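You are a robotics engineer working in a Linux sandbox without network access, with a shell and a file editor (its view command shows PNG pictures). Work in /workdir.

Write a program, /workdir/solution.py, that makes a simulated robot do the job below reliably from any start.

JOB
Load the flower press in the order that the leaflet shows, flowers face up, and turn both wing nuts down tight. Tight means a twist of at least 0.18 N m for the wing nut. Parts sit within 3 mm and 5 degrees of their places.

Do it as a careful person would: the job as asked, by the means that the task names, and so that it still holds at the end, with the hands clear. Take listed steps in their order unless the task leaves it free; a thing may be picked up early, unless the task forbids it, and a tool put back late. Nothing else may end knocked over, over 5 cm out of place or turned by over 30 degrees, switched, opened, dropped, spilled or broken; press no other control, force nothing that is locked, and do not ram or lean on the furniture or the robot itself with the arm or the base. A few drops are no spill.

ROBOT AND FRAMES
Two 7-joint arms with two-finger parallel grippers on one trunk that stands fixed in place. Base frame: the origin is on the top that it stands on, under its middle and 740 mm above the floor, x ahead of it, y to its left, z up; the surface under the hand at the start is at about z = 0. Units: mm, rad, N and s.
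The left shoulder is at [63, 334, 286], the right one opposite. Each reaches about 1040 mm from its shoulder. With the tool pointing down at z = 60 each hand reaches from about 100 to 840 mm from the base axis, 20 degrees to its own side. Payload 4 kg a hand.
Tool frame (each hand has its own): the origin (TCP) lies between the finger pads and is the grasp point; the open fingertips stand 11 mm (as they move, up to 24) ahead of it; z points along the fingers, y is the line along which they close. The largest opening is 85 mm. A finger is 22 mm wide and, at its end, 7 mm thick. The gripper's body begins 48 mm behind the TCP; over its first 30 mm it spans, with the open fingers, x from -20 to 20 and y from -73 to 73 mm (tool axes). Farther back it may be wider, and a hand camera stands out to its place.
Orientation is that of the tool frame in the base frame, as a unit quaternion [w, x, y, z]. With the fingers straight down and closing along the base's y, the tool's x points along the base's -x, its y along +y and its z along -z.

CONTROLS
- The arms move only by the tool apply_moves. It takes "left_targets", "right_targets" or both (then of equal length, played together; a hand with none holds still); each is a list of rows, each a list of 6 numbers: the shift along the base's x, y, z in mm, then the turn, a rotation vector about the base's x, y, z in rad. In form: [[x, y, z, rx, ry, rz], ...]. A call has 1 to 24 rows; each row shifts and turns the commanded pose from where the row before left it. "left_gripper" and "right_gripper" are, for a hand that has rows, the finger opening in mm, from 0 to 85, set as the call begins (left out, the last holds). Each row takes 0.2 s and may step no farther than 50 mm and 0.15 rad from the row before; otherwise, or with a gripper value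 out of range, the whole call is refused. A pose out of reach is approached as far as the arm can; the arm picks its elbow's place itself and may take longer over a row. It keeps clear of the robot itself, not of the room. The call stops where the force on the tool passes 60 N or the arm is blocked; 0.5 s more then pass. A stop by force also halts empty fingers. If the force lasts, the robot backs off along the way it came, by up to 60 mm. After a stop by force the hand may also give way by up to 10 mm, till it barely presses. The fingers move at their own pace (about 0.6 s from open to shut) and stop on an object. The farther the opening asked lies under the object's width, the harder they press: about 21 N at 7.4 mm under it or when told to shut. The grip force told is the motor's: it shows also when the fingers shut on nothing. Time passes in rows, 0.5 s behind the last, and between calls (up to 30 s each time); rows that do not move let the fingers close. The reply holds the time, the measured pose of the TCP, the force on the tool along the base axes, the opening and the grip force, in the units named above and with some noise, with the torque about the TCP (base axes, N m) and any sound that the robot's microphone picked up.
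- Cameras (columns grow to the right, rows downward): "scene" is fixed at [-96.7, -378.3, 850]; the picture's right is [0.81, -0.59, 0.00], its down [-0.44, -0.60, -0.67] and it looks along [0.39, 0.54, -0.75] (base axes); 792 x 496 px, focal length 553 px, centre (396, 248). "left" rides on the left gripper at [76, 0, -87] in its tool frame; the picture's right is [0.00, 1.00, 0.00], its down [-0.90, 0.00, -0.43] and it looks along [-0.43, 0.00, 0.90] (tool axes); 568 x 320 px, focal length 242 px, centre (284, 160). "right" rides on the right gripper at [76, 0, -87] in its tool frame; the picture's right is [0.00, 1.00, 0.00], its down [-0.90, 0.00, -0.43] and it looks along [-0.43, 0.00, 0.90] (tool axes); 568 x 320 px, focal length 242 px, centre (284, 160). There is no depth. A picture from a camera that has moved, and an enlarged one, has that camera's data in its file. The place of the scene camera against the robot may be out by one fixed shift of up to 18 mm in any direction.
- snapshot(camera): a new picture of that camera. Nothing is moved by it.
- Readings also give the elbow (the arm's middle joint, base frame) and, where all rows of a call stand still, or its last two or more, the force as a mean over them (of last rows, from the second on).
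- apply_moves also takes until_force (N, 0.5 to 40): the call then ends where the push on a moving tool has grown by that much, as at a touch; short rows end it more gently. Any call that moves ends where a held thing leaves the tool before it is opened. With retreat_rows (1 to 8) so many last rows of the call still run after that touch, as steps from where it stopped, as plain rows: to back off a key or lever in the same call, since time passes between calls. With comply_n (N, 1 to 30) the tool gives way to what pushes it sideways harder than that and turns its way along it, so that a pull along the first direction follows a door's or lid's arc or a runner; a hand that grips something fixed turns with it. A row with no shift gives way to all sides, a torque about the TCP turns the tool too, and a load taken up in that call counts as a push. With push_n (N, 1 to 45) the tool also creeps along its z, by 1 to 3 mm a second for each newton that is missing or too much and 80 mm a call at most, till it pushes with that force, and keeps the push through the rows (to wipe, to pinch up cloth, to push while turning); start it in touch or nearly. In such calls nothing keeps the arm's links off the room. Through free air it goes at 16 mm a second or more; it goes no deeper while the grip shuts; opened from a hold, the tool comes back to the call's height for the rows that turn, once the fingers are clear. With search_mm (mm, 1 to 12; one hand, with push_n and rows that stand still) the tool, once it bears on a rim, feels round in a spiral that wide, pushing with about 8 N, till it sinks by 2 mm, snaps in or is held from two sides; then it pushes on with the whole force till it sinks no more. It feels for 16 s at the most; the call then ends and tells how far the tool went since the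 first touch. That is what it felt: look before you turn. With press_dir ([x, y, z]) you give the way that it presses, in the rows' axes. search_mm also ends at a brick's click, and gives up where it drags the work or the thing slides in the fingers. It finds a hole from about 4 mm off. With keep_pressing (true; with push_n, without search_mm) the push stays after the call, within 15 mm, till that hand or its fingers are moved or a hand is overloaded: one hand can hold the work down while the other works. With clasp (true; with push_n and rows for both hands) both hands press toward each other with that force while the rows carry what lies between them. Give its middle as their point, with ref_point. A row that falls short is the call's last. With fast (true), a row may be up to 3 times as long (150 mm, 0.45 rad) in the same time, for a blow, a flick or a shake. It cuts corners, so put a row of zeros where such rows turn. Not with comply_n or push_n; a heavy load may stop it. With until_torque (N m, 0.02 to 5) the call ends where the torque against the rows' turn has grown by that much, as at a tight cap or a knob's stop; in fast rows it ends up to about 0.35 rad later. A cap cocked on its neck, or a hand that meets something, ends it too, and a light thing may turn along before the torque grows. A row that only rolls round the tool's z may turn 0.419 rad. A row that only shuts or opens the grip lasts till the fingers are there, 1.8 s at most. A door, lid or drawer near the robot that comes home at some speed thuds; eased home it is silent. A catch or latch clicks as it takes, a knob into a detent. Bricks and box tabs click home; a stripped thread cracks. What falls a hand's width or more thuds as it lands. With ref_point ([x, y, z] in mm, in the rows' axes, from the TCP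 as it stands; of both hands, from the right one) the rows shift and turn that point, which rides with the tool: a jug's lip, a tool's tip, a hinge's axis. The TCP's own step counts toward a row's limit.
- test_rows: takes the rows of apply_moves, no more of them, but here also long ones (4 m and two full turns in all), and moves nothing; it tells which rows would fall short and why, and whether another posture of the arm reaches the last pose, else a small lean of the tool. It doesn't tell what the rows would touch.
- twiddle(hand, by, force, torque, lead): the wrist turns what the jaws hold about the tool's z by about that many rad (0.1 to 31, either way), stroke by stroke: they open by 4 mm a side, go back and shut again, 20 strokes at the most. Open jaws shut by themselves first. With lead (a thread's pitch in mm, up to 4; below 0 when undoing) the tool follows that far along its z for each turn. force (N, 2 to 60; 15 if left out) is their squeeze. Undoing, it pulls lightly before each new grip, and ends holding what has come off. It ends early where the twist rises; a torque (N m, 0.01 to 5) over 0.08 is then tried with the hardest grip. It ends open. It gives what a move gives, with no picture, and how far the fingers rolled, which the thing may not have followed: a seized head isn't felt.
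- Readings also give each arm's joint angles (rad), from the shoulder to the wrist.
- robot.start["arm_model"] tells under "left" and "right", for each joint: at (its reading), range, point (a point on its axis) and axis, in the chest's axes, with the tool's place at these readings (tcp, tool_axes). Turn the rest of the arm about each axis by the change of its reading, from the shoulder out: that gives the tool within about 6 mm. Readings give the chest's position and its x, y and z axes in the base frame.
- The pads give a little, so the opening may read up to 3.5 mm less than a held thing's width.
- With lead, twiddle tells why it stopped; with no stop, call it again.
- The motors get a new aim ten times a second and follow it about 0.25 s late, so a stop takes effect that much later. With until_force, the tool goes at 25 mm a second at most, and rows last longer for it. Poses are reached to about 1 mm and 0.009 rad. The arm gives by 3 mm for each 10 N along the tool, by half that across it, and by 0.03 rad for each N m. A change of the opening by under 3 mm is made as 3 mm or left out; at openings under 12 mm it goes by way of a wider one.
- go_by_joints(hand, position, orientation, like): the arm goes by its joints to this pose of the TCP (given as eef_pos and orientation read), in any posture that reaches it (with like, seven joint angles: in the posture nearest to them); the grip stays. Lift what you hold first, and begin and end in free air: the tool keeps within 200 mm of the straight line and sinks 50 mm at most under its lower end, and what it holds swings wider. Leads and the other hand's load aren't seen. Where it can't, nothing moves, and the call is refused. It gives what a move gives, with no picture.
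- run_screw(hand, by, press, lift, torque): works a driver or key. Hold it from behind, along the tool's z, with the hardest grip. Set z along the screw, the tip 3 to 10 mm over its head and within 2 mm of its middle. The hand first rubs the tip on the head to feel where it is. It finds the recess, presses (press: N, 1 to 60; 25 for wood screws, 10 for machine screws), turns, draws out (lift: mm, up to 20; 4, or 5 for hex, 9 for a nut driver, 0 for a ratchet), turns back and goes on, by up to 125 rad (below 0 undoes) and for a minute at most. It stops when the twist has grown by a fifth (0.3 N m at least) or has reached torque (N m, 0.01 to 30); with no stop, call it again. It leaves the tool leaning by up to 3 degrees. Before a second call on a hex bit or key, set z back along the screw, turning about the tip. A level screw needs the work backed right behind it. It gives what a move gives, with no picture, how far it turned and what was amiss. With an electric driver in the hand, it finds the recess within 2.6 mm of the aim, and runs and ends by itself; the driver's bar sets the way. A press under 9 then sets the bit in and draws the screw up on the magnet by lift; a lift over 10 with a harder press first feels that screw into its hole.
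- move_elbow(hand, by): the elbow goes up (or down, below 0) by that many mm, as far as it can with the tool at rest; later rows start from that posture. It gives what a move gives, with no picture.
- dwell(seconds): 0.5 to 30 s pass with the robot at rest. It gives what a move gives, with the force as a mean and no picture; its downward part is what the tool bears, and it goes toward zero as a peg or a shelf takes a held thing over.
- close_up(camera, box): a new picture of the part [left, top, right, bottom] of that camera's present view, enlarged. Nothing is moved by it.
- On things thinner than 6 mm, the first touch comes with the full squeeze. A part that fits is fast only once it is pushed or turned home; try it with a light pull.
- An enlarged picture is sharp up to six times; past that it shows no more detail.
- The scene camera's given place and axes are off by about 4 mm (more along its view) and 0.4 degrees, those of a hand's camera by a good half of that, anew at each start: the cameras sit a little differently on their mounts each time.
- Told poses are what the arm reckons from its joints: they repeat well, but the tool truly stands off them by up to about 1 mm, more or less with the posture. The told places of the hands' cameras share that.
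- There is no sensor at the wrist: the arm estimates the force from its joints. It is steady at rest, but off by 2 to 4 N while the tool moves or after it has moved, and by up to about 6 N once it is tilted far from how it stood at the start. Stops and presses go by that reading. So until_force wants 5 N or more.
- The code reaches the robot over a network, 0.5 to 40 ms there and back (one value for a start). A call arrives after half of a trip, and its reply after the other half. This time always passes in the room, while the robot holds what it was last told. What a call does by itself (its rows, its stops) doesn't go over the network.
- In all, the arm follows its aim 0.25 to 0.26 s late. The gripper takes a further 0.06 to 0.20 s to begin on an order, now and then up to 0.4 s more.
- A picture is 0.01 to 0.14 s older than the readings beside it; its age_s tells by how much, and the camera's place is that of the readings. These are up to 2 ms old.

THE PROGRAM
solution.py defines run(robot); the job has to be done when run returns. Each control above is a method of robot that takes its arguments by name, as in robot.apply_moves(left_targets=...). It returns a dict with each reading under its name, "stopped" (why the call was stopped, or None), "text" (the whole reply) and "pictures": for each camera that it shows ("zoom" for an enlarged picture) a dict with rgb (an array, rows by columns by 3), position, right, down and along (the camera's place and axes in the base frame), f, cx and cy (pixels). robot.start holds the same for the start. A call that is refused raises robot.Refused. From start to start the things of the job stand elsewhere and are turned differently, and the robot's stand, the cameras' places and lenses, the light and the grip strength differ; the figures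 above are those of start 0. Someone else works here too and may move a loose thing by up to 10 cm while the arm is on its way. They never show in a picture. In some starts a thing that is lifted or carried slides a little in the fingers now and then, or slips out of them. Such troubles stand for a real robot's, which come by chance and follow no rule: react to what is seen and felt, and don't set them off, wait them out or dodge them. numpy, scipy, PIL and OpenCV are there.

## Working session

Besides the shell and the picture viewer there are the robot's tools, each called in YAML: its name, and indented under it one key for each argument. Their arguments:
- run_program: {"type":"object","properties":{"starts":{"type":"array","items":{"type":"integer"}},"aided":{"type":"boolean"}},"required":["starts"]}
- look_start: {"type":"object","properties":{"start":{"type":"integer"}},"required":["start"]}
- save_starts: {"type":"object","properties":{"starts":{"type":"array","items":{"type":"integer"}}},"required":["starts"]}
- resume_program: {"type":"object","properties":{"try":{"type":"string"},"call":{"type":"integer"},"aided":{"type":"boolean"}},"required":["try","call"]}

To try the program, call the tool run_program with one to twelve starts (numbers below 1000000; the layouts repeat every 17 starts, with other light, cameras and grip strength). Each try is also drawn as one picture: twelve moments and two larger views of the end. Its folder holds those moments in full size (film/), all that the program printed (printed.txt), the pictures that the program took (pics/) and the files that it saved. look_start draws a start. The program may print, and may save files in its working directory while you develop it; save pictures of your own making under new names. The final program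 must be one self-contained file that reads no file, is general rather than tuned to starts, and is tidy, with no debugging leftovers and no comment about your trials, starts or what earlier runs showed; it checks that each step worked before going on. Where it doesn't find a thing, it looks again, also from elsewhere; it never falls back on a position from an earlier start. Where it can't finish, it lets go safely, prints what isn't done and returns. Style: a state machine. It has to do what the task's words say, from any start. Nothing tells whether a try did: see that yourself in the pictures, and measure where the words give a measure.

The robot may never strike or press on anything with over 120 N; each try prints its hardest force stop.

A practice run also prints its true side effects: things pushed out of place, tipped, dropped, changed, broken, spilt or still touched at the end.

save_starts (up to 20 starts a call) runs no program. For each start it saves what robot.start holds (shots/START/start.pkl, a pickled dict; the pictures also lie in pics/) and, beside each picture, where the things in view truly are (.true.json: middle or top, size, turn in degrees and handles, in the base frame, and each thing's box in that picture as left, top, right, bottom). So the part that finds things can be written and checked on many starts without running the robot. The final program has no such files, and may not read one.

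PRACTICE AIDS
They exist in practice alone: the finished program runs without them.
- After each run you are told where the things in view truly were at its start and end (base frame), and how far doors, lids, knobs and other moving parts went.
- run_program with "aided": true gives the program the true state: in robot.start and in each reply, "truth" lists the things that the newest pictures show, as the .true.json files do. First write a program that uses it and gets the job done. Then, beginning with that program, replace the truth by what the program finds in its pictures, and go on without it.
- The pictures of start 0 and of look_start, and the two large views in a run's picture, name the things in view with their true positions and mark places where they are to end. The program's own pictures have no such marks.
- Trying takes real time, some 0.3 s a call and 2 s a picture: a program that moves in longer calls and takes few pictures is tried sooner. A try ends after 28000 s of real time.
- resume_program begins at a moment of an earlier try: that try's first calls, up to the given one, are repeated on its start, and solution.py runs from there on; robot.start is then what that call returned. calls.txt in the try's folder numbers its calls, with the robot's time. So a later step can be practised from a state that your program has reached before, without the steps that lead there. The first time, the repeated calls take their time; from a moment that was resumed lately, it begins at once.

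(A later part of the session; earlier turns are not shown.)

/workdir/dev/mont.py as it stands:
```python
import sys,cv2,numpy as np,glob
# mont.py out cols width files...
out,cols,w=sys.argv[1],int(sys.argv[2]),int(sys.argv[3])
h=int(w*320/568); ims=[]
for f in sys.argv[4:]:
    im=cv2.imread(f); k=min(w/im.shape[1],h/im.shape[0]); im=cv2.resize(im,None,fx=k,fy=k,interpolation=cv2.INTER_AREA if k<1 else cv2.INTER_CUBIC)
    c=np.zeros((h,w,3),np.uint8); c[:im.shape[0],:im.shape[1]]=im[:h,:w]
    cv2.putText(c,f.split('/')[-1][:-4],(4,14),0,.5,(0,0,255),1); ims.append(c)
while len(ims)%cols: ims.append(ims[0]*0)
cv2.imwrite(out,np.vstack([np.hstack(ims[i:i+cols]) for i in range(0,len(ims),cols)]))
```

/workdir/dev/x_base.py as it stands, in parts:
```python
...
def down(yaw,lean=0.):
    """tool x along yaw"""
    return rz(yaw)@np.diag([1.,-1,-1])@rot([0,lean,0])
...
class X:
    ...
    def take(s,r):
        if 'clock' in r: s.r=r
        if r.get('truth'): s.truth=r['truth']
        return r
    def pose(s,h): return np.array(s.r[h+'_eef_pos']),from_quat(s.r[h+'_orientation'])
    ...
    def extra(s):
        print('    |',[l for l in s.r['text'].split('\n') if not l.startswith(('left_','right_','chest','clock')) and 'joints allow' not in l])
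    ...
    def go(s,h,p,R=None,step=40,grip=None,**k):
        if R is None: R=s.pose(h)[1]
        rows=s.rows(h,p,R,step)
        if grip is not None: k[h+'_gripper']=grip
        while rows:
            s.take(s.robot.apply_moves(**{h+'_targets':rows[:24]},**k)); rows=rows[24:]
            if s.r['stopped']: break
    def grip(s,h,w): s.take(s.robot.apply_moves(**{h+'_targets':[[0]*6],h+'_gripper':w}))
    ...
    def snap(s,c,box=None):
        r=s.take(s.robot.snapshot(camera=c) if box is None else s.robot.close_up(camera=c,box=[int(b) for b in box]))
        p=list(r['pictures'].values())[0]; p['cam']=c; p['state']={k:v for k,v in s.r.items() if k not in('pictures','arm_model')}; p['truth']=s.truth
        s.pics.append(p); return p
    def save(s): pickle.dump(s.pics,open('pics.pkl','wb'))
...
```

View /workdir/w/a.png

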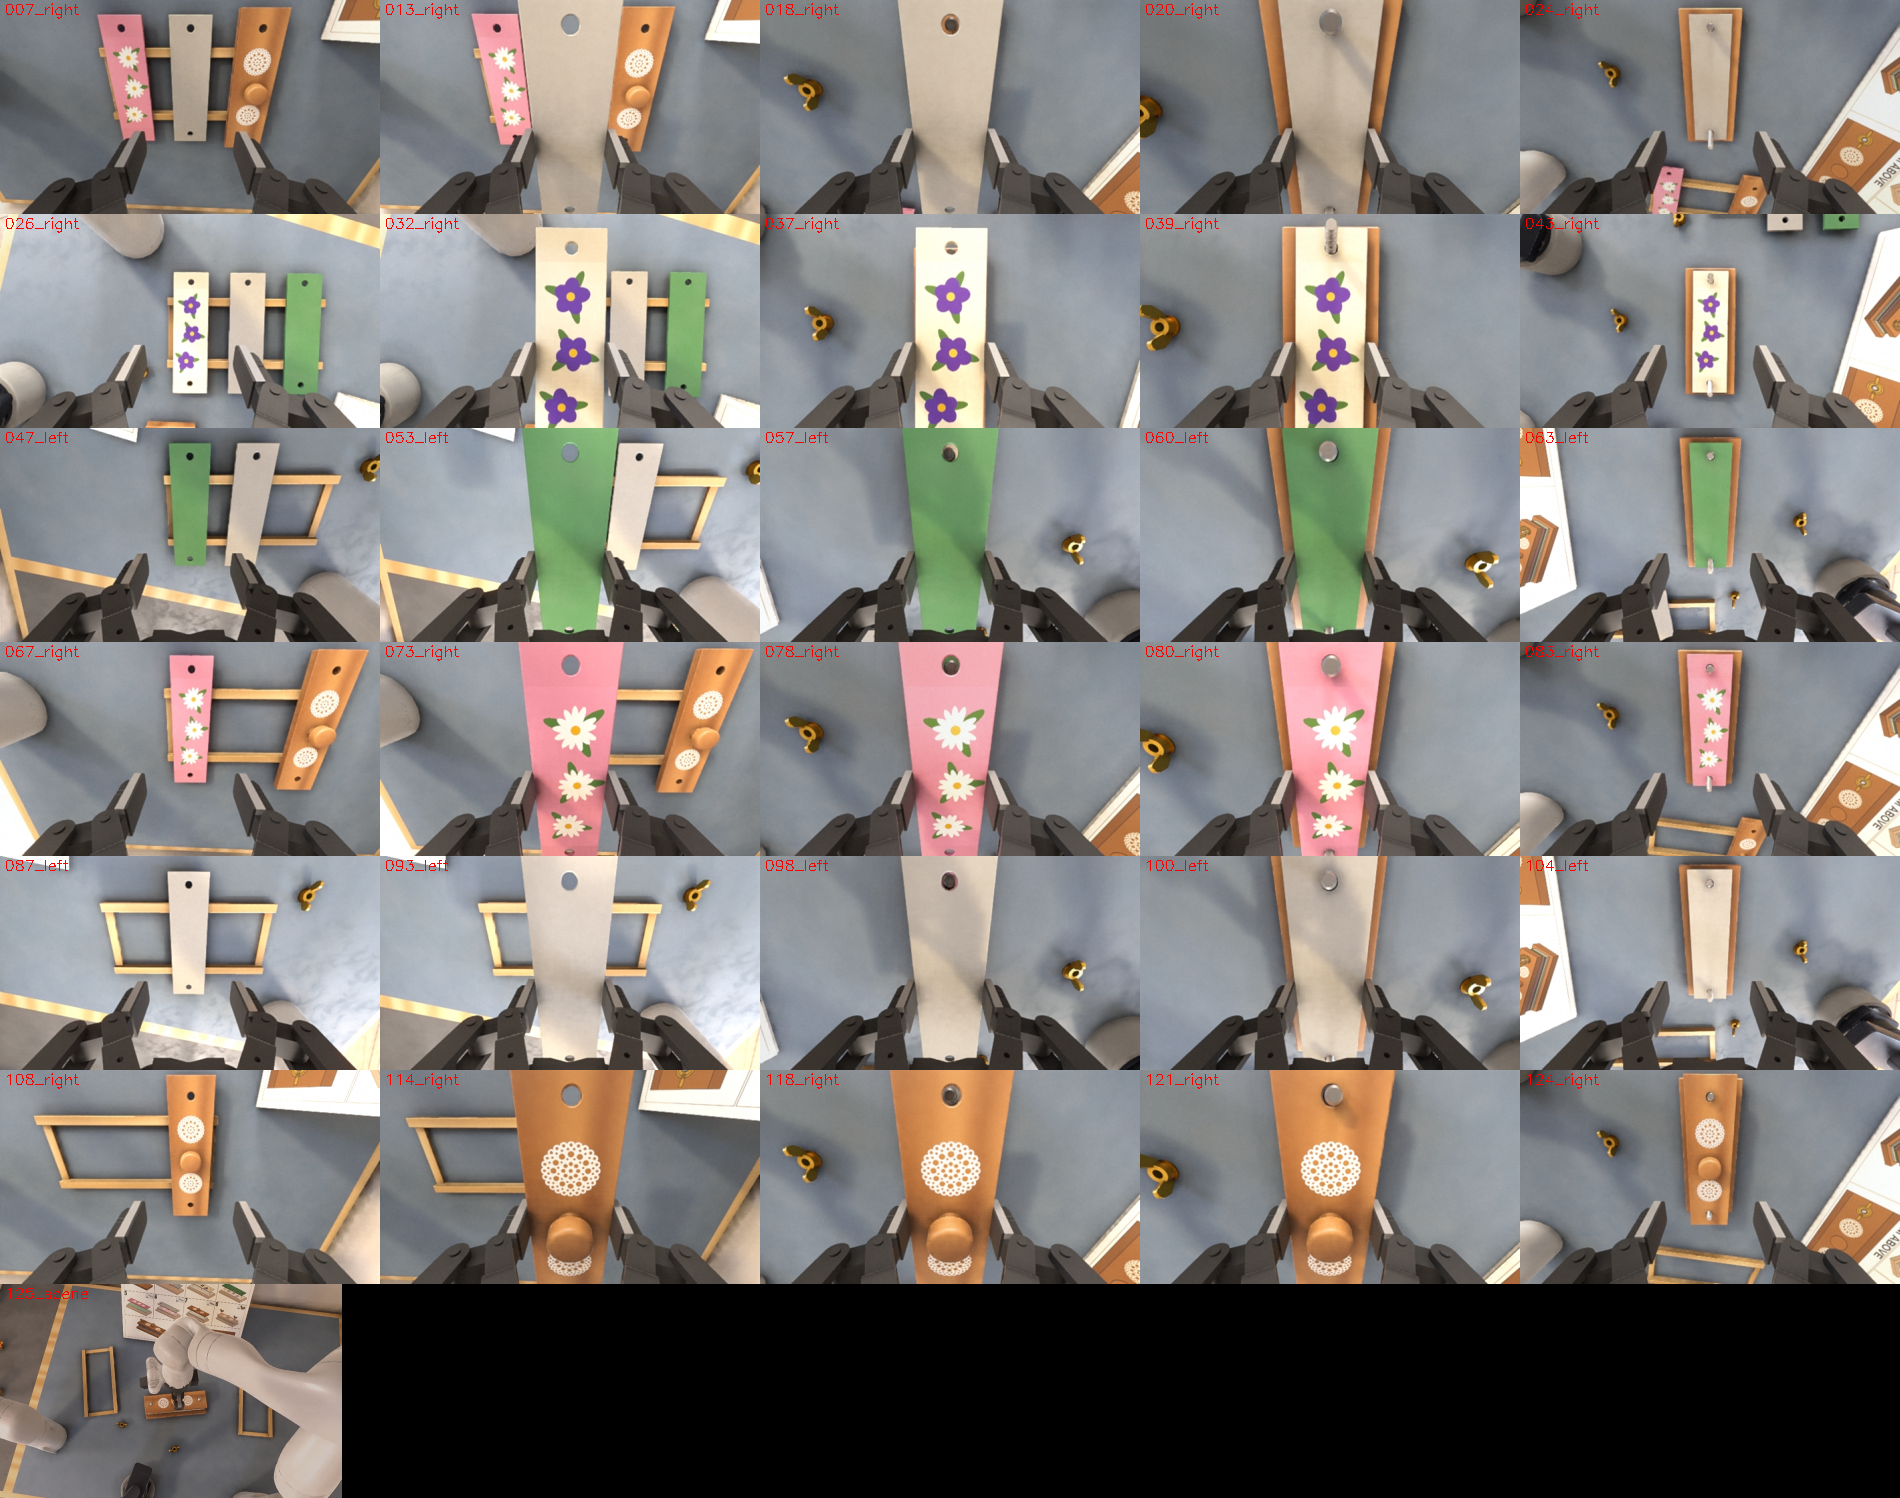

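```bash
cd /workdir
tail -3 runs/006_start11/calls.txt
cat > dev/x3.py <<'EOF'
def tip(w): return 11+np.sqrt(57.15**2-(w/2-5.2)**2)-43.3
def run(robot):
    x=X(robot); h='right'
    def S(tag):
        r=x.r; p,R=x.pose(h); print(tag,r['clock'],p,'yaw %.1f'%np.degrees(np.arctan2(R[1,0],R[0,0])),'F',r[h+'_wrist_force'],'M',r[h+'_moment'],r[h+'_opening'],r[h+'_grip_force'],'j7',r[h+'_joint angles'][6]); x.extra()
    def T(): print('   ',[(t['name'][:5],t['centre'],t['yaw'],t['tilt']) for t in x.truth if t['name'][:3] in('win','pre')])
    c=np.array([174,127,0.]); R=down(np.radians(102))
    x.go(h,c+[0,0,150],R,grip=40); x.go(h,c+[0,0,60],R); x.snap(h);x.snap(h,[214,130,354,209])
    p=c+[0,0,4+24.5]
    x.go(h,p,R,step=10);x.go(h,p,R); S('at'); x.grip(h,0); S('grip')
    x.go(h,p+[0,0,100],R); x.snap(h); x.snap(h,[214,160,354,239]); T()
    by=np.radians(115); q=np.array([299,-19,0])+80*np.array([np.cos(by),np.sin(by),0])
    R=down(by+.8)
    x.go(h,q+[0,0,130],R); x.go(h,q+[0,0,28.5+59+6],R);x.go(h,q+[0,0,28.5+59+6],R); S('hover'); x.snap(h,[214,160,354,239])
    x.go(h,q+[0,0,28.5+59-10],R,step=2,until_force=5); S('touch'); x.snap(h,[214,160,354,239]); T()
    x.take(robot.twiddle(hand=h,by=6.3,lead=1.25,torque=0.25)); S('twiddle'); x.snap(h); T()
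    x.take(robot.twiddle(hand=h,by=31,lead=1.25,torque=0.25)); S('twiddle'); x.snap(h); T()
    x.save()
EOF
cat dev/x_base.py dev/x3.py > solution.py
cat > dev/last.sh <<'EOF'
R=$(ls -d runs/* | tail -1); echo $R; cut -c1-400 $R/printed.txt
python3 dev/mont.py w/a.png ${1:-4} ${2:-400} $(ls $R/pics/*.png | grep -v '/000_')
EOF
```

```text
102 132.9 s apply_moves
103 132.9 s snapshot
104 132.9 s snapshot
```

resume_program:
  try: "006_start11"
  call: 104
  aided: true

```text
start 11: the program ran to its end; ended at 235 s after 20 calls; force stops 0; side effects: none; picture: runs/007_start11/film.png
truly, at the start (base frame, mm): press base middle [299.0, -19.0, 30.0], turned -65.0 degrees; vent card middle [406.0, -274.0, 14.0], turned -76.0 degrees; violet blotter middle [215.0, 222.0, 14.0], turned -63.0 degrees; felt pad middle [373.0, 301.0, 14.0], turned -63.0 degrees; daisy blotter middle [320.0, -296.0, 14.0], turned -76.0 degrees; vent card middle [294.0, 261.0, 14.0], turned -63.0 degrees; top board middle [491.0, -253.0, 29.0], turned -76.0 degrees; wing nut middle [174.0, 127.0, 11.0], turned 102.0 degrees; wing nut middle [156.0, -65.0, 11.0], turned -50.0 degrees; flower press leaflet middle [615.0, 58.0, 133.0], turned -79.0 degrees; slatted rest middle [406.0, -274.0, 6.0], turned -76.0 degrees; slatted rest middle [294.0, 261.0, 6.0], turned -63.0 degrees
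truly, at the end (base frame, mm): press base middle [298.0, -19.0, 30.0], turned -65.0 degrees; vent card middle [298.0, -19.0, 18.0], turned -65.0 degrees; violet blotter middle [298.0, -19.0, 22.0], turned -65.0 degrees; felt pad middle [298.0, -19.0, 26.0], turned -65.0 degrees; daisy blotter middle [298.0, -18.0, 30.0], turned -64.0 degrees; vent card middle [299.0, -19.0, 34.0], turned -65.0 degrees; top board middle [298.0, -19.0, 53.0], turned -64.0 degrees; wing nut middle [264.0, 53.0, 64.0], turned 38.0 degrees; slatted rest middle [294.0, 261.0, 6.0], turned -63.0 degrees; wooden bird middle [295.0, 659.0, 22.0], turned -67.0 degrees; teal letter middle [136.0, 586.0, 42.0], turned -83.0 degrees; flower press leaflet middle [615.0, 58.0, 133.0], turned -79.0 degrees; slatted rest middle [406.0, -274.0, 6.0], turned -76.0 degrees
at 139.2 [173.4 127.   28. ] yaw 102.0 F [-0.7, 0.2, 0.6] M [-0.25, -0.05, -0.06] 40.0 0.1 j7 0.134
    | []
grip 140.3 [173.7 127.5  27.8] yaw 102.0 F [-0.6, -0.3, 0.8] M [-0.22, 0.05, -0.04] 16.0 24.8 j7 0.145
    | []
    [('press', [299.0, -19.0, 30.0], -65.0, 0), ('wing ', [173.0, 127.0, 112.0], 102.0, 0), ('wing ', [156.0, -65.0, 11.0], -50.0, 0)]
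hover 145.3 [265.9  53.8  93.8] yaw 161.0 F [-1.2, 0.3, 1.4] M [-0.21, -0.09, 0.03] 16.0 25.0 j7 1.251
    | []
touch 147.4 [265.2  53.9  83.2] yaw 161.0 F [-1.4, 0.0, 3.0] M [-0.08, -0.28, 0.07] 16.0 25.4 j7 1.236
    | ["stopped in row 8 (right hand): the force on the tool changed by as much as was asked; the commanded pose now lies on the row's line, as far along as the tool got"]
    [('press', [299.0, -19.0, 30.0], -65.0, 0), ('wing ', [265.0, 54.0, 66.0], 159.0, 0), ('wing ', [156.0, -65.0, 11.0], -50.0, 0)]
twiddle 169.4 [265.5  54.   81.8] yaw -20.6 F [-2.0, 0.1, 0.1] M [-0.07, -0.25, -0.09] 25.2 0.0 j7 -1.25
    | ['fingers rolled: 6.301', 'strokes: 3']
    [('press', [299.0, -19.0, 30.0], -65.0, 0), ('wing ', [265.0, 54.0, 65.0], -43.0, 0), ('wing ', [156.0, -65.0, 11.0], -50.0, 0)]
twiddle 234.8 [264.8  53.7  79.8] yaw -140.2 F [-0.6, 0.7, 1.8] M [-0.16, -0.03, -0.01] 43.2 0.2 j7 -2.929
    | ['fingers rolled: 14.661', 'strokes: 6']
    [('press', [298.0, -19.0, 30.0], -65.0, 0), ('wing ', [264.0, 53.0, 64.0], 38.0, 0), ('wing ', [156.0, -65.0, 11.0], -50.0, 0)]
```

```bash
cd /workdir; sh dev/last.sh
```

```text
runs/007_start11
at 139.2 [173.4 127.   28. ] yaw 102.0 F [-0.7, 0.2, 0.6] M [-0.25, -0.05, -0.06] 40.0 0.1 j7 0.134
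    | []
grip 140.3 [173.7 127.5  27.8] yaw 102.0 F [-0.6, -0.3, 0.8] M [-0.22, 0.05, -0.04] 16.0 24.8 j7 0.145
    | []
    [('press', [299.0, -19.0, 30.0], -65.0, 0), ('wing ', [173.0, 127.0, 112.0], 102.0, 0), ('wing ', [156.0, -65.0, 11.0], -50.0, 0)]
hover 145.3 [265.9  53.8  93.8] yaw 161.0 F [-1.2, 0.3, 1.4] M [-0.21, -0.09, 0.03] 16.0 25.0 j7 1.251
    | []
touch 147.4 [265.2  53.9  83.2] yaw 161.0 F [-1.4, 0.0, 3.0] M [-0.08, -0.28, 0.07] 16.0 25.4 j7 1.236
    | ["stopped in row 8 (right hand): the force on the tool changed by as much as was asked; the commanded pose now lies on the row's line, as far along as the tool got"]
    [('press', [299.0, -19.0, 30.0], -65.0, 0), ('wing ', [265.0, 54.0, 66.0], 159.0, 0), ('wing ', [156.0, -65.0, 11.0], -50.0, 0)]
twiddle 169.4 [265.5  54.   81.8] yaw -20.6 F [-2.0, 0.1, 0.1] M [-0.07, -0.25, -0.09] 25.2 0.0 j7 -1.25
    | ['fingers rolled: 6.301', 'strokes: 3']
    [('press', [299.0, -19.0, 30.0], -65.0, 0), ('wing ', [265.0, 54.0, 65.0], -43.0, 0), ('wing ', [156.0, -65.0, 11.0], -50.0, 0)]
twiddle 234.8 [264.8  53.7  79.8] yaw -140.2 F [-0.6, 0.7, 1.8] M [-0.16, -0.03, -0.01] 43.2 0.2 j7 -2.929
    | ['fingers rolled: 14.661', 'strokes: 6']
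    [('press', [298.0, -19.0, 30.0], -65.0, 0), ('wing ', [264.0, 53.0, 64.0], 38.0, 0), ('wing ', [156.0, -65.0, 11.0], -50.0, 0)]
```

View /workdir/w/a.png

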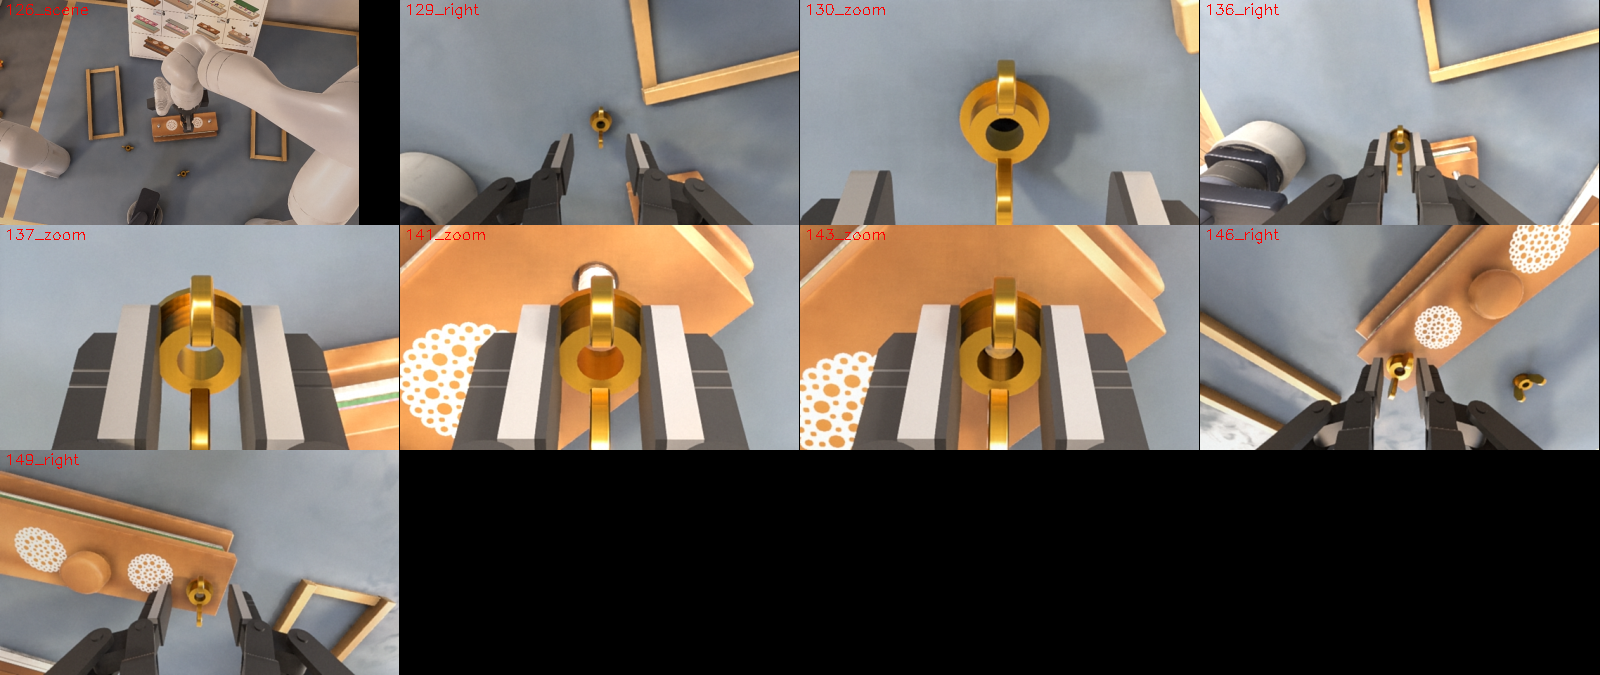

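```bash
cd /workdir; tail -12 runs/007_start11/calls.txt
cat > dev/x3.py <<'EOF'
def run(robot):
    x=X(robot); h='right'
    def S(tag):
        r=x.r; p,R=x.pose(h); print(tag,r['clock'],p,'yaw %.1f'%np.degrees(np.arctan2(R[1,0],R[0,0])),'F',r[h+'_wrist_force'],'M',r[h+'_moment'][2],r[h+'_opening'],r[h+'_grip_force'],'j7',r[h+'_joint angles'][6],[l[:90] for l in r['text'].split('\n') if not l.startswith(('left_','right_','chest','clock')) and 'joints allow' not in l])
    def T(): print('   ',[(t['name'][:5],t['centre'],t['yaw'],t['foot_top_z']) for t in x.truth if t['name'][:3] in('win','pre') and t['centre'][2]>20])
    p0,R0=x.pose(h)
    for k in range(22):
        x.take(robot.apply_moves(right_targets=[[0,0,-.62/10,0,0,-np.pi/10]]*10,until_torque=.2)); S('turn %d'%k)
        st=x.r['stopped']
        x.grip(h,46)
        if k%4==0 or st: x.snap(h,[184,130,384,242]); T()
        if st: break
        x.take(robot.apply_moves(right_targets=[[0,0,0,0,0,np.pi/8]]*8))
        x.go(h,p0-[0,0,.62*(k+1)],R0)
        x.grip(h,0); 
    x.save()
EOF
cat dev/x_base.py dev/x3.py > solution.py
```

```text
113 141.6 s snapshot
114 141.6 s close_up
115 143.8 s apply_moves
116 144.6 s apply_moves
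117 145.3 s apply_moves
118 145.4 s close_up
119 147.4 s apply_moves
120 147.4 s close_up
121 169.4 s twiddle
122 169.4 s snapshot
123 234.8 s twiddle
124 234.8 s snapshot
```

resume_program:
  try: "007_start11"
  call: 119
  aided: true

```text
start 11: the program ran to its end; ended at 257 s after 66 calls; force stops 0; side effects: none; picture: runs/008_start11/film.png
truly, at the start (base frame, mm): press base middle [299.0, -19.0, 30.0], turned -65.0 degrees; vent card middle [406.0, -274.0, 14.0], turned -76.0 degrees; violet blotter middle [215.0, 222.0, 14.0], turned -63.0 degrees; felt pad middle [373.0, 301.0, 14.0], turned -63.0 degrees; daisy blotter middle [320.0, -296.0, 14.0], turned -76.0 degrees; vent card middle [294.0, 261.0, 14.0], turned -63.0 degrees; top board middle [491.0, -253.0, 29.0], turned -76.0 degrees; wing nut middle [174.0, 127.0, 11.0], turned 102.0 degrees; wing nut middle [156.0, -65.0, 11.0], turned -50.0 degrees; flower press leaflet middle [615.0, 58.0, 133.0], turned -79.0 degrees; slatted rest middle [406.0, -274.0, 6.0], turned -76.0 degrees; slatted rest middle [294.0, 261.0, 6.0], turned -63.0 degrees
truly, at the end (base frame, mm): press base middle [289.0, -21.0, 30.0], turned -70.0 degrees; vent card middle [290.0, -21.0, 18.0], turned -70.0 degrees; violet blotter middle [289.0, -21.0, 22.0], turned -71.0 degrees; felt pad middle [289.0, -22.0, 26.0], turned -70.0 degrees; top board middle [289.0, -21.0, 53.0], turned -70.0 degrees; wing nut middle [262.0, 54.0, 58.0], turned 147.0 degrees; wing nut middle [156.0, -65.0, 11.0], turned -50.0 degrees; slatted rest middle [294.0, 261.0, 6.0], turned -63.0 degrees; pink letter middle [200.0, 680.0, 42.0], turned -73.0 degrees; wooden bird middle [295.0,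 659.0, 22.0], turned -67.0 degrees; teal letter middle [136.0, 586.0, 42.0], turned -83.0 degrees; flower press leaflet middle [615.0, 58.0, 133.0], turned -79.0 degrees; purple letter middle [109.0, 673.0, 42.0], turned -76.0 degrees; slatted rest middle [406.0, -274.0, 6.0], turned -76.0 degrees
turn 0 150.3 [265.2  53.9  82.6] yaw -19.3 F [-1.9, -1.5, 3.2] M -0.05 16.0 24.8 j7 -0.677 []
    [('press', [298.0, -18.0, 30.0], -65.0, [0.0, 59.0]), ('wing ', [265.0, 54.0, 65.0], -21.0, [55.0, 76.0])]
turn 1 159.9 [264.8  53.5  81.3] yaw -19.3 F [-0.9, -0.6, 0.3] M -0.08 16.0 24.9 j7 -0.651 []
turn 2 168.2 [264.9  54.4  81.3] yaw -19.5 F [-1.9, -0.2, 1.4] M -0.11 16.0 24.9 j7 -0.607 []
turn 3 176.4 [263.8  54.6  80. ] yaw -19.0 F [-2.4, -1.6, 0.6] M -0.18 14.8 25.2 j7 -0.567 []
turn 4 184.7 [263.4  53.6  80.5] yaw -18.9 F [-1.2, -2.0, 1.8] M -0.01 14.8 24.8 j7 -0.524 []
    [('press', [297.0, -19.0, 30.0], -65.0, [0.0, 59.0]), ('wing ', [263.0, 53.0, 63.0], 4.0, [52.0, 73.0])]
turn 5 194.4 [264.6  53.5  79.4] yaw -19.5 F [-1.4, 0.5, 1.6] M 0.0 14.8 24.6 j7 -0.84 []
turn 6 202.8 [264.2  53.8  79.4] yaw -18.9 F [-1.3, -0.6, 2.5] M -0.07 14.8 25.0 j7 -0.515 []
turn 7 213.0 [264.7  54.2  78. ] yaw -19.2 F [-1.7, -1.3, 3.3] M -0.02 14.8 24.4 j7 -0.785 []
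turn 8 221.4 [264.3  54.6  76.7] yaw -19.5 F [-0.3, -0.1, 0.6] M -0.08 14.8 25.4 j7 -0.801 []
    [('press', [294.0, -19.0, 30.0], -67.0, [0.0, 59.0]), ('wing ', [263.0, 55.0, 60.0], 4.0, [50.0, 71.0])]
turn 9 230.1 [265.4  53.6  76.6] yaw -19.1 F [-0.2, -0.1, 0.1] M 0.03 14.8 24.9 j7 -0.841 []
turn 10 239.9 [266.3  53.5  76.6] yaw -19.0 F [-0.1, -0.9, 1.6] M 0.06 14.8 24.9 j7 -0.81 []
turn 11 248.6 [264.2  53.5  75.6] yaw -19.7 F [-0.7, -0.1, 0.6] M 0.01 14.8 24.6 j7 -0.787 []
turn 12 256.0 [263.8  52.4  74. ] yaw 129.3 F [-2.5, -1.5, 1.1] M -0.18 15.2 24.4 j7 0.625 ['stopped in row 3 (right hand): the torque grew by the amount asked; the commanded pose is ']
    [('press', [289.0, -21.0, 30.0], -70.0, [0.0, 59.0]), ('wing ', [262.0, 54.0, 58.0], 147.0, [48.0, 69.0])]
```

```bash
cd /workdir; sh dev/last.sh
```

```text
runs/008_start11
turn 0 150.3 [265.2  53.9  82.6] yaw -19.3 F [-1.9, -1.5, 3.2] M -0.05 16.0 24.8 j7 -0.677 []
    [('press', [298.0, -18.0, 30.0], -65.0, [0.0, 59.0]), ('wing ', [265.0, 54.0, 65.0], -21.0, [55.0, 76.0])]
turn 1 159.9 [264.8  53.5  81.3] yaw -19.3 F [-0.9, -0.6, 0.3] M -0.08 16.0 24.9 j7 -0.651 []
turn 2 168.2 [264.9  54.4  81.3] yaw -19.5 F [-1.9, -0.2, 1.4] M -0.11 16.0 24.9 j7 -0.607 []
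turn 3 176.4 [263.8  54.6  80. ] yaw -19.0 F [-2.4, -1.6, 0.6] M -0.18 14.8 25.2 j7 -0.567 []
turn 4 184.7 [263.4  53.6  80.5] yaw -18.9 F [-1.2, -2.0, 1.8] M -0.01 14.8 24.8 j7 -0.524 []
    [('press', [297.0, -19.0, 30.0], -65.0, [0.0, 59.0]), ('wing ', [263.0, 53.0, 63.0], 4.0, [52.0, 73.0])]
turn 5 194.4 [264.6  53.5  79.4] yaw -19.5 F [-1.4, 0.5, 1.6] M 0.0 14.8 24.6 j7 -0.84 []
turn 6 202.8 [264.2  53.8  79.4] yaw -18.9 F [-1.3, -0.6, 2.5] M -0.07 14.8 25.0 j7 -0.515 []
turn 7 213.0 [264.7  54.2  78. ] yaw -19.2 F [-1.7, -1.3, 3.3] M -0.02 14.8 24.4 j7 -0.785 []
turn 8 221.4 [264.3  54.6  76.7] yaw -19.5 F [-0.3, -0.1, 0.6] M -0.08 14.8 25.4 j7 -0.801 []
    [('press', [294.0, -19.0, 30.0], -67.0, [0.0, 59.0]), ('wing ', [263.0, 55.0, 60.0], 4.0, [50.0, 71.0])]
turn 9 230.1 [265.4  53.6  76.6] yaw -19.1 F [-0.2, -0.1, 0.1] M 0.03 14.8 24.9 j7 -0.841 []
turn 10 239.9 [266.3  53.5  76.6] yaw -19.0 F [-0.1, -0.9, 1.6] M 0.06 14.8 24.9 j7 -0.81 []
turn 11 248.6 [264.2  53.5  75.6] yaw -19.7 F [-0.7, -0.1, 0.6] M 0.01 14.8 24.6 j7 -0.787 []
turn 12 256.0 [263.8  52.4  74. ] yaw 129.3 F [-2.5, -1.5, 1.1] M -0.18 15.2 24.4 j7 0.625 ['stopped in row 3 (right hand): the torque grew by the amount asked; the commanded pose is ']
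    [('press', [289.0, -21.0, 30.0], -70.0, [0.0, 59.0]), ('wing ', [262.0, 54.0, 58.0], 147.0, [48.0, 69.0])]
```

```bash
cd /workdir
cat > dev/x3.py <<'EOF'
def run(robot):
    x=X(robot); h='right'; t0=time.time()
    def S(tag):
        r=x.r; p,R=x.pose(h); print(tag,'%.0f'%(time.time()-t0),r['clock'],p,'yaw %.1f'%np.degrees(np.arctan2(R[1,0],R[0,0])),'F',r[h+'_wrist_force'],'M',r[h+'_moment'][2],r[h+'_opening'],'j7',r[h+'_joint angles'][6],[l[:60] for l in r['text'].split('\n') if not l.startswith(('left_','right_','chest','clock')) and 'joints allow' not in l])
    def T(): print('   ',[(t['name'][:5],t['centre'],t['yaw'],t['foot_top_z']) for t in x.truth if t['name'][:3] in('win','pre') and t['centre'][2]>20])
    p0,R0=x.pose(h); z=p0[2]
    for k in range(22):
        x.take(robot.apply_moves(right_targets=[[0,0,0,0,0,-np.pi/12]]*12,until_torque=.3,push_n=12)); S('turn %d'%k)
        st=x.r['stopped']; z=x.pose(h)[0][2]
        if st: x.take(robot.dwell(seconds=1)); S('dwell')
        x.grip(h,46)
        if st: x.take(robot.dwell(seconds=1)); S('open')
        if k%4==0 or st: x.snap(h,[184,130,384,242]); T()
        if st: break
        x.take(robot.apply_moves(right_targets=[[0,0,0,0,0,np.pi/8]]*8))
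        x.go(h,[p0[0],p0[1],z+1],R0)
        x.grip(h,0); 
    x.save()
EOF
cat dev/x_base.py dev/x3.py > solution.py
```

```text
(no output)
```

resume_program:
  try: "007_start11"
  call: 119
  aided: true

```text
start 11: the program ran to its end; ended at 298 s after 63 calls; force stops 0; side effects: none; picture: runs/009_start11/film.png
truly, at the start (base frame, mm): press base middle [299.0, -19.0, 30.0], turned -65.0 degrees; vent card middle [406.0, -274.0, 14.0], turned -76.0 degrees; violet blotter middle [215.0, 222.0, 14.0], turned -63.0 degrees; felt pad middle [373.0, 301.0, 14.0], turned -63.0 degrees; daisy blotter middle [320.0, -296.0, 14.0], turned -76.0 degrees; vent card middle [294.0, 261.0, 14.0], turned -63.0 degrees; top board middle [491.0, -253.0, 29.0], turned -76.0 degrees; wing nut middle [174.0, 127.0, 11.0], turned 102.0 degrees; wing nut middle [156.0, -65.0, 11.0], turned -50.0 degrees; flower press leaflet middle [615.0, 58.0, 133.0], turned -79.0 degrees; slatted rest middle [406.0, -274.0, 6.0], turned -76.0 degrees; slatted rest middle [294.0, 261.0, 6.0], turned -63.0 degrees
truly, at the end (base frame, mm): press base middle [298.0, -18.0, 30.0], turned -65.0 degrees; vent card middle [298.0, -19.0, 18.0], turned -65.0 degrees; violet blotter middle [298.0, -18.0, 22.0], turned -66.0 degrees; felt pad middle [298.0, -19.0, 26.0], turned -65.0 degrees; vent card middle [298.0, -19.0, 34.0], turned -65.0 degrees; top board middle [298.0, -18.0, 53.0], turned -66.0 degrees; wing nut middle [264.0, 54.0, 59.0], turned -16.0 degrees; wing nut middle [156.0, -65.0, 11.0], turned -50.0 degrees; slatted rest middle [294.0, 261.0, 6.0], turned -63.0 degrees; pink letter middle [200.0, 680.0, 42.0], turned -73.0 degrees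; wooden bird middle [295.0, 659.0, 22.0], turned -67.0 degrees; teal letter middle [136.0, 586.0, 42.0], turned -83.0 degrees; flower press leaflet middle [615.0, 58.0, 133.0], turned -79.0 degrees; purple letter middle [109.0, 673.0, 42.0], turned -76.0 degrees; slatted rest middle [406.0, -274.0, 6.0], turned -76.0 degrees
turn 0 26 152.6 [265.6  53.8  81.7] yaw -19.3 F [-2.6, -2.2, 12.4] M 0.01 16.0 j7 -1.213 []
    [('press', [299.0, -19.0, 30.0], -65.0, [0.0, 59.0]), ('wing ', [265.0, 54.0, 65.0], -20.0, [55.0, 76.0])]
turn 1 68 164.3 [266.3  53.7  79.6] yaw -19.2 F [-0.2, -2.8, 11.7] M 0.02 16.0 j7 -1.606 []
turn 2 121 177.6 [264.8  54.1  79.1] yaw -19.0 F [-2.9, -1.2, 10.0] M -0.04 15.5 j7 -1.824 []
turn 3 174 190.2 [264.4  54.8  78.6] yaw -18.9 F [-3.9, -1.6, 13.7] M -0.14 14.8 j7 -1.806 []
turn 4 218 202.0 [265.5  54.2  77.9] yaw -19.3 F [-1.7, -1.1, 12.1] M 0.09 14.8 j7 -1.806 []
    [('press', [298.0, -18.0, 30.0], -65.0, [0.0, 59.0]), ('wing ', [265.0, 54.0, 63.0], 3.0, [52.0, 73.0])]
turn 5 280 216.1 [264.6  54.8  77.4] yaw -18.9 F [-2.7, -2.2, 11.0] M 0.07 14.8 j7 -1.81 []
turn 6 356 233.4 [264.8  54.   76.8] yaw -19.1 F [-2.3, -1.8, 10.5] M -0.02 14.8 j7 -2.058 []
turn 7 398 245.3 [264.5  54.5  76.2] yaw -19.0 F [-2.8, -1.4, 11.6] M 0.11 14.8 j7 -2.03 []
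turn 8 427 257.3 [264.2  54.7  75.5] yaw -19.3 F [-1.9, 0.4, 11.6] M -0.1 14.8 j7 -2.016 []
    [('press', [298.0, -18.0, 30.0], -65.0, [0.0, 59.0]), ('wing ', [265.0, 55.0, 60.0], 4.0, [50.0, 71.0])]
turn 9 470 274.0 [264.4  54.8  75. ] yaw -19.0 F [-3.7, -1.3, 11.7] M -0.01 14.8 j7 -2.059 []
turn 10 496 285.8 [264.8  54.3  74.3] yaw -19.2 F [-1.0, -3.3, 13.0] M -0.07 14.8 j7 -2.032 []
turn 11 511 294.1 [264.4  53.9  74.4] yaw 140.4 F [-1.4, -0.3, 0.3] M -0.03 14.8 j7 0.353 ['stopped in row 2 (right hand): the torque grew by the amount']
dwell 516 295.7 [264.4  53.9  74.4] yaw 140.4 F [-1.8, -0.9, -0.2] M -0.03 14.8 j7 0.353 []
open 518 298.3 [264.4  53.9  74.4] yaw 140.4 F [-0.8, -0.3, -0.5] M -0.06 46.0 j7 0.353 []
    [('press', [298.0, -18.0, 30.0], -65.0, [0.0, 59.0]), ('wing ', [264.0, 54.0, 59.0], -16.0, [48.0, 69.0])]
```

```bash
cd /workdir; sh dev/last.sh | head -5
```

```text
runs/009_start11
turn 0 26 152.6 [265.6  53.8  81.7] yaw -19.3 F [-2.6, -2.2, 12.4] M 0.01 16.0 j7 -1.213 []
    [('press', [299.0, -19.0, 30.0], -65.0, [0.0, 59.0]), ('wing ', [265.0, 54.0, 65.0], -20.0, [55.0, 76.0])]
turn 1 68 164.3 [266.3  53.7  79.6] yaw -19.2 F [-0.2, -2.8, 11.7] M 0.02 16.0 j7 -1.606 []
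turn 2 121 177.6 [264.8  54.1  79.1] yaw -19.0 F [-2.9, -1.2, 10.0] M -0.04 15.5 j7 -1.824 []
```

```bash
cd /workdir; tail -2 runs/009_start11/calls.txt
cat > dev/x3.py <<'EOF'
def run(robot):
    x=X(robot); h='right'; t0=time.time()
    def S(tag):
        r=x.r; p,R=x.pose(h); print(tag,'%.0f'%(time.time()-t0),r['clock'],p,'yaw %.1f'%np.degrees(np.arctan2(R[1,0],R[0,0])),'F',r[h+'_wrist_force'],'M',r[h+'_moment'][2],r[h+'_opening'],r[h+'_grip_force'],[l[:60] for l in r['text'].split('\n') if not l.startswith(('left_','right_','chest','clock')) and 'joints allow' not in l])
    def T(): print('   ',[(t['name'][:5],t['centre'],t['yaw'],t['foot_top_z']) for t in x.truth if t['name'][:3] in('win','pre') and t['centre'][2]>20])
    x.take(robot.dwell(seconds=1)); S('open')
    x.grip(h,0); S('grip')
    x.take(robot.apply_moves(right_targets=[[0]*6]*6,push_n=25,keep_pressing=True)); S('push')
    for k in range(22):
        x.take(robot.apply_moves(right_targets=[[0,0,0,0,0,-.025]]*2+[[0]*6]*3,push_n=25,keep_pressing=True)); S('turn %d'%k)
        if k%3==2: x.snap(h,[184,130,384,242]); T()
    x.save()
EOF
cat dev/x_base.py dev/x3.py > solution.py
```

```text
181 298.3 s dwell
182 298.3 s close_up
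```

resume_program:
  try: "009_start11"
  call: 182
  aided: true

```text
start 11: the program ran to its end; ended at 336 s after 32 calls; force stops 0; side effects: fp nut0 is still touched; picture: runs/010_start11/film.png
truly, at the start (base frame, mm): press base middle [299.0, -19.0, 30.0], turned -65.0 degrees; vent card middle [406.0, -274.0, 14.0], turned -76.0 degrees; violet blotter middle [215.0, 222.0, 14.0], turned -63.0 degrees; felt pad middle [373.0, 301.0, 14.0], turned -63.0 degrees; daisy blotter middle [320.0, -296.0, 14.0], turned -76.0 degrees; vent card middle [294.0, 261.0, 14.0], turned -63.0 degrees; top board middle [491.0, -253.0, 29.0], turned -76.0 degrees; wing nut middle [174.0, 127.0, 11.0], turned 102.0 degrees; wing nut middle [156.0, -65.0, 11.0], turned -50.0 degrees; flower press leaflet middle [615.0, 58.0, 133.0], turned -79.0 degrees; slatted rest middle [406.0, -274.0, 6.0], turned -76.0 degrees; slatted rest middle [294.0, 261.0, 6.0], turned -63.0 degrees
truly, at the end (base frame, mm): press base middle [298.0, -17.0, 30.0], turned -65.0 degrees; vent card middle [298.0, -18.0, 18.0], turned -66.0 degrees; violet blotter middle [298.0, -17.0, 22.0], turned -66.0 degrees; felt pad middle [297.0, -18.0, 26.0], turned -66.0 degrees; top board middle [298.0, -17.0, 53.0], turned -66.0 degrees; wing nut middle [265.0, 55.0, 59.0], turned -79.0 degrees; wing nut middle [156.0, -65.0, 11.0], turned -50.0 degrees; slatted rest middle [294.0, 261.0, 6.0], turned -63.0 degrees; pink letter middle [200.0, 680.0, 42.0], turned -73.0 degrees; wooden bird middle [295.0, 659.0, 22.0], turned -67.0 degrees; teal letter middle [136.0, 586.0, 42.0], turned -83.0 degrees; flower press leaflet middle [615.0, 58.0, 133.0], turned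 -79.0 degrees; purple letter middle [109.0, 673.0, 42.0], turned -76.0 degrees; slatted rest middle [406.0, -274.0, 6.0], turned -76.0 degrees
4. ] yaw 132.2 F [-1.5, -5.7, 24.3] M 0.09 14.8 25.3 []
    [('press', [298.0, -18.0, 30.0], -65.0, [0.0, 59.0]), ('wing ', [264.0, 55.0, 59.0], -25.0, [48.0, 69.0])]
turn 3 32 308.8 [264.4  54.5  74. ] yaw 129.1 F [-1.0, -6.1, 26.3] M -0.03 14.8 24.4 []
turn 4 37 310.3 [264.4  54.5  74. ] yaw 126.3 F [-1.1, -6.5, 24.4] M 0.07 14.8 24.6 []
turn 5 42 311.8 [264.4  54.6  73.9] yaw 123.6 F [-3.2, -4.5, 24.8] M 0.0 14.8 24.3 []
    [('press', [298.0, -18.0, 30.0], -65.0, [0.0, 59.0]), ('wing ', [264.0, 55.0, 59.0], -33.0, [48.0, 69.0])]
turn 6 46 313.4 [264.5  54.6  73.9] yaw 120.9 F [-3.0, -4.4, 24.6] M 0.06 14.8 24.7 []
turn 7 50 314.9 [264.5  54.7  73.9] yaw 117.6 F [-1.6, -3.8, 25.8] M 0.05 14.8 25.6 []
turn 8 55 316.4 [264.5  54.7  73.9] yaw 115.1 F [-0.9, -4.6, 24.5] M -0.04 14.8 25.1 []
    [('press', [298.0, -18.0, 30.0], -65.0, [0.0, 59.0]), ('wing ', [264.0, 55.0, 59.0], -42.0, [48.0, 69.0])]
turn 9 61 317.9 [264.5  54.8  73.9] yaw 112.2 F [-2.0, -4.2, 26.5] M -0.15 14.8 25.3 []
turn 10 66 319.5 [264.5  54.8  73.9] yaw 109.4 F [-2.9, -5.4, 26.1] M -0.04 14.8 24.9 []
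turn 11 72 321.0 [264.6  54.9  73.9] yaw 106.3 F [-1.8, -4.8, 25.0] M 0.01 14.8 24.5 []
    [('press', [298.0, -18.0, 30.0], -65.0, [0.0, 59.0]), ('wing ', [264.0, 55.0, 59.0], -51.0, [48.0, 69.0])]
turn 12 78 322.5 [264.6  54.9  73.9] yaw 103.5 F [-1.8, -4.5, 25.0] M -0.03 14.8 24.7 []
turn 13 83 324.0 [264.6  54.9  73.9] yaw 100.6 F [-2.5, -3.9, 24.8] M 0.09 14.8 25.0 []
turn 14 89 325.6 [264.7  55.1  73.7] yaw 97.7 F [-2.5, -4.7, 26.3] M 0.01 14.8 25.2 []
    [('press', [298.0, -18.0, 30.0], -65.0, [0.0, 59.0]), ('wing ', [265.0, 55.0, 59.0], -59.0, [48.0, 69.0])]
turn 15 95 327.1 [264.7  55.1  73.7] yaw 95.1 F [-1.8, -4.5, 24.0] M 0.05 14.8 24.2 []
turn 16 101 328.6 [264.7  55.1  73.7] yaw 92.1 F [-3.2, -4.2, 24.7] M 0.12 14.8 24.9 []
turn 17 107 330.1 [264.7  55.1  73.7] yaw 89.4 F [-2.0, -4.7, 26.0] M 0.01 14.8 24.7 []
    [('press', [298.0, -17.0, 30.0], -65.0, [0.0, 59.0]), ('wing ', [265.0, 55.0, 59.0], -68.0, [48.0, 69.0])]
turn 18 112 331.7 [264.7  55.2  73.7] yaw 86.3 F [0.0, -3.7, 24.0] M 0.01 14.8 25.1 []
turn 19 117 333.2 [264.7  55.4  73.7] yaw 83.4 F [-0.8, -4.9, 23.9] M 0.03 14.8 24.9 []
turn 20 122 334.7 [264.8  55.4  73.7] yaw 80.8 F [-0.6, -4.6, 26.3] M 0.02 14.8 24.8 []
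    [('press', [298.0, -17.0, 30.0], -65.0, [0.0, 59.0]), ('wing ', [265.0, 55.0, 59.0], -76.0, [48.0, 69.0])]
turn 21 127 336.3 [264.8  55.5  73.7] yaw 77.8 F [-0.6, -4.4, 26.3] M -0.16 14.8 24.7 []
```

```bash
cd /workdir; sh dev/last.sh | head -12
```

```text
runs/010_start11
open 1 299.9 [264.3  53.7  74.3] yaw 140.4 F [-0.8, -0.3, -0.5] M -0.07 46.0 0.1 []
grip 3 301.0 [264.3  53.9  74.4] yaw 140.4 F [-1.4, 0.3, 0.1] M -0.04 14.8 24.6 []
push 9 302.7 [264.3  54.   74.1] yaw 140.5 F [-2.9, -6.1, 24.0] M -0.02 14.8 25.3 []
turn 0 15 304.2 [264.2  54.1  74.1] yaw 137.7 F [-2.9, -6.4, 24.4] M -0.04 14.8 24.3 []
turn 1 21 305.7 [264.2  54.1  74. ] yaw 135.1 F [-2.3, -5.8, 24.5] M 0.01 14.8 24.7 []
turn 2 26 307.2 [264.4  54.4  74. ] yaw 132.2 F [-1.5, -5.7, 24.3] M 0.09 14.8 25.3 []
    [('press', [298.0, -18.0, 30.0], -65.0, [0.0, 59.0]), ('wing ', [264.0, 55.0, 59.0], -25.0, [48.0, 69.0])]
turn 3 32 308.8 [264.4  54.5  74. ] yaw 129.1 F [-1.0, -6.1, 26.3] M -0.03 14.8 24.4 []
turn 4 37 310.3 [264.4  54.5  74. ] yaw 126.3 F [-1.1, -6.5, 24.4] M 0.07 14.8 24.6 []
turn 5 42 311.8 [264.4  54.6  73.9] yaw 123.6 F [-3.2, -4.5, 24.8] M 0.0 14.8 24.3 []
    [('press', [298.0, -18.0, 30.0], -65.0, [0.0, 59.0]), ('wing ', [264.0, 55.0, 59.0], -33.0, [48.0, 69.0])]
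```

```bash
cd /workdir; 
cat > dev/x3.py <<'EOF'
def run(robot):
    x=X(robot); h='right'; t0=time.time()
    def S(tag):
        r=x.r; p,R=x.pose(h); print(tag,'%.0f'%(time.time()-t0),r['clock'],p,'yaw %.1f'%np.degrees(np.arctan2(R[1,0],R[0,0])),'F',r[h+'_wrist_force'],'M',r[h+'_moment'][2],r[h+'_opening'],r[h+'_grip_force'],r[h+'_joint angles'][6],[l[:60] for l in r['text'].split('\n') if not l.startswith(('left_','right_','chest','clock')) and 'joints allow' not in l])
    def T(): print('   ',[(t['name'][:5],t['centre'],t['yaw'],t['foot_top_z']) for t in x.truth if t['name'][:3] in('win','pre') and t['centre'][2]>20])
    p0,R0=x.pose(h)
    for s in range(5):
        x.grip(h,0); S('grip')
        for k in range(3):
            x.take(robot.apply_moves(right_targets=[[0,0,0,0,0,-np.pi/9]]*3,push_n=20)); S('turn %d'%k)
            if x.r[h+'_moment'][2]>.25: break
        x.take(robot.dwell(seconds=1)); S('dwell')
        if x.r[h+'_moment'][2]>.2: x.snap(h,[184,130,384,242]); T(); break
        z=x.pose(h)[0][2]
        x.grip(h,46); x.snap(h,[184,130,384,242]); T()
        x.take(robot.apply_moves(right_targets=[[0,0,0,0,0,np.pi/8]]*8))
        x.go(h,[p0[0],p0[1],z+1],R0)
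    x.save()
EOF
cat dev/x_base.py dev/x3.py > solution.py
```

```text
(no output)
```

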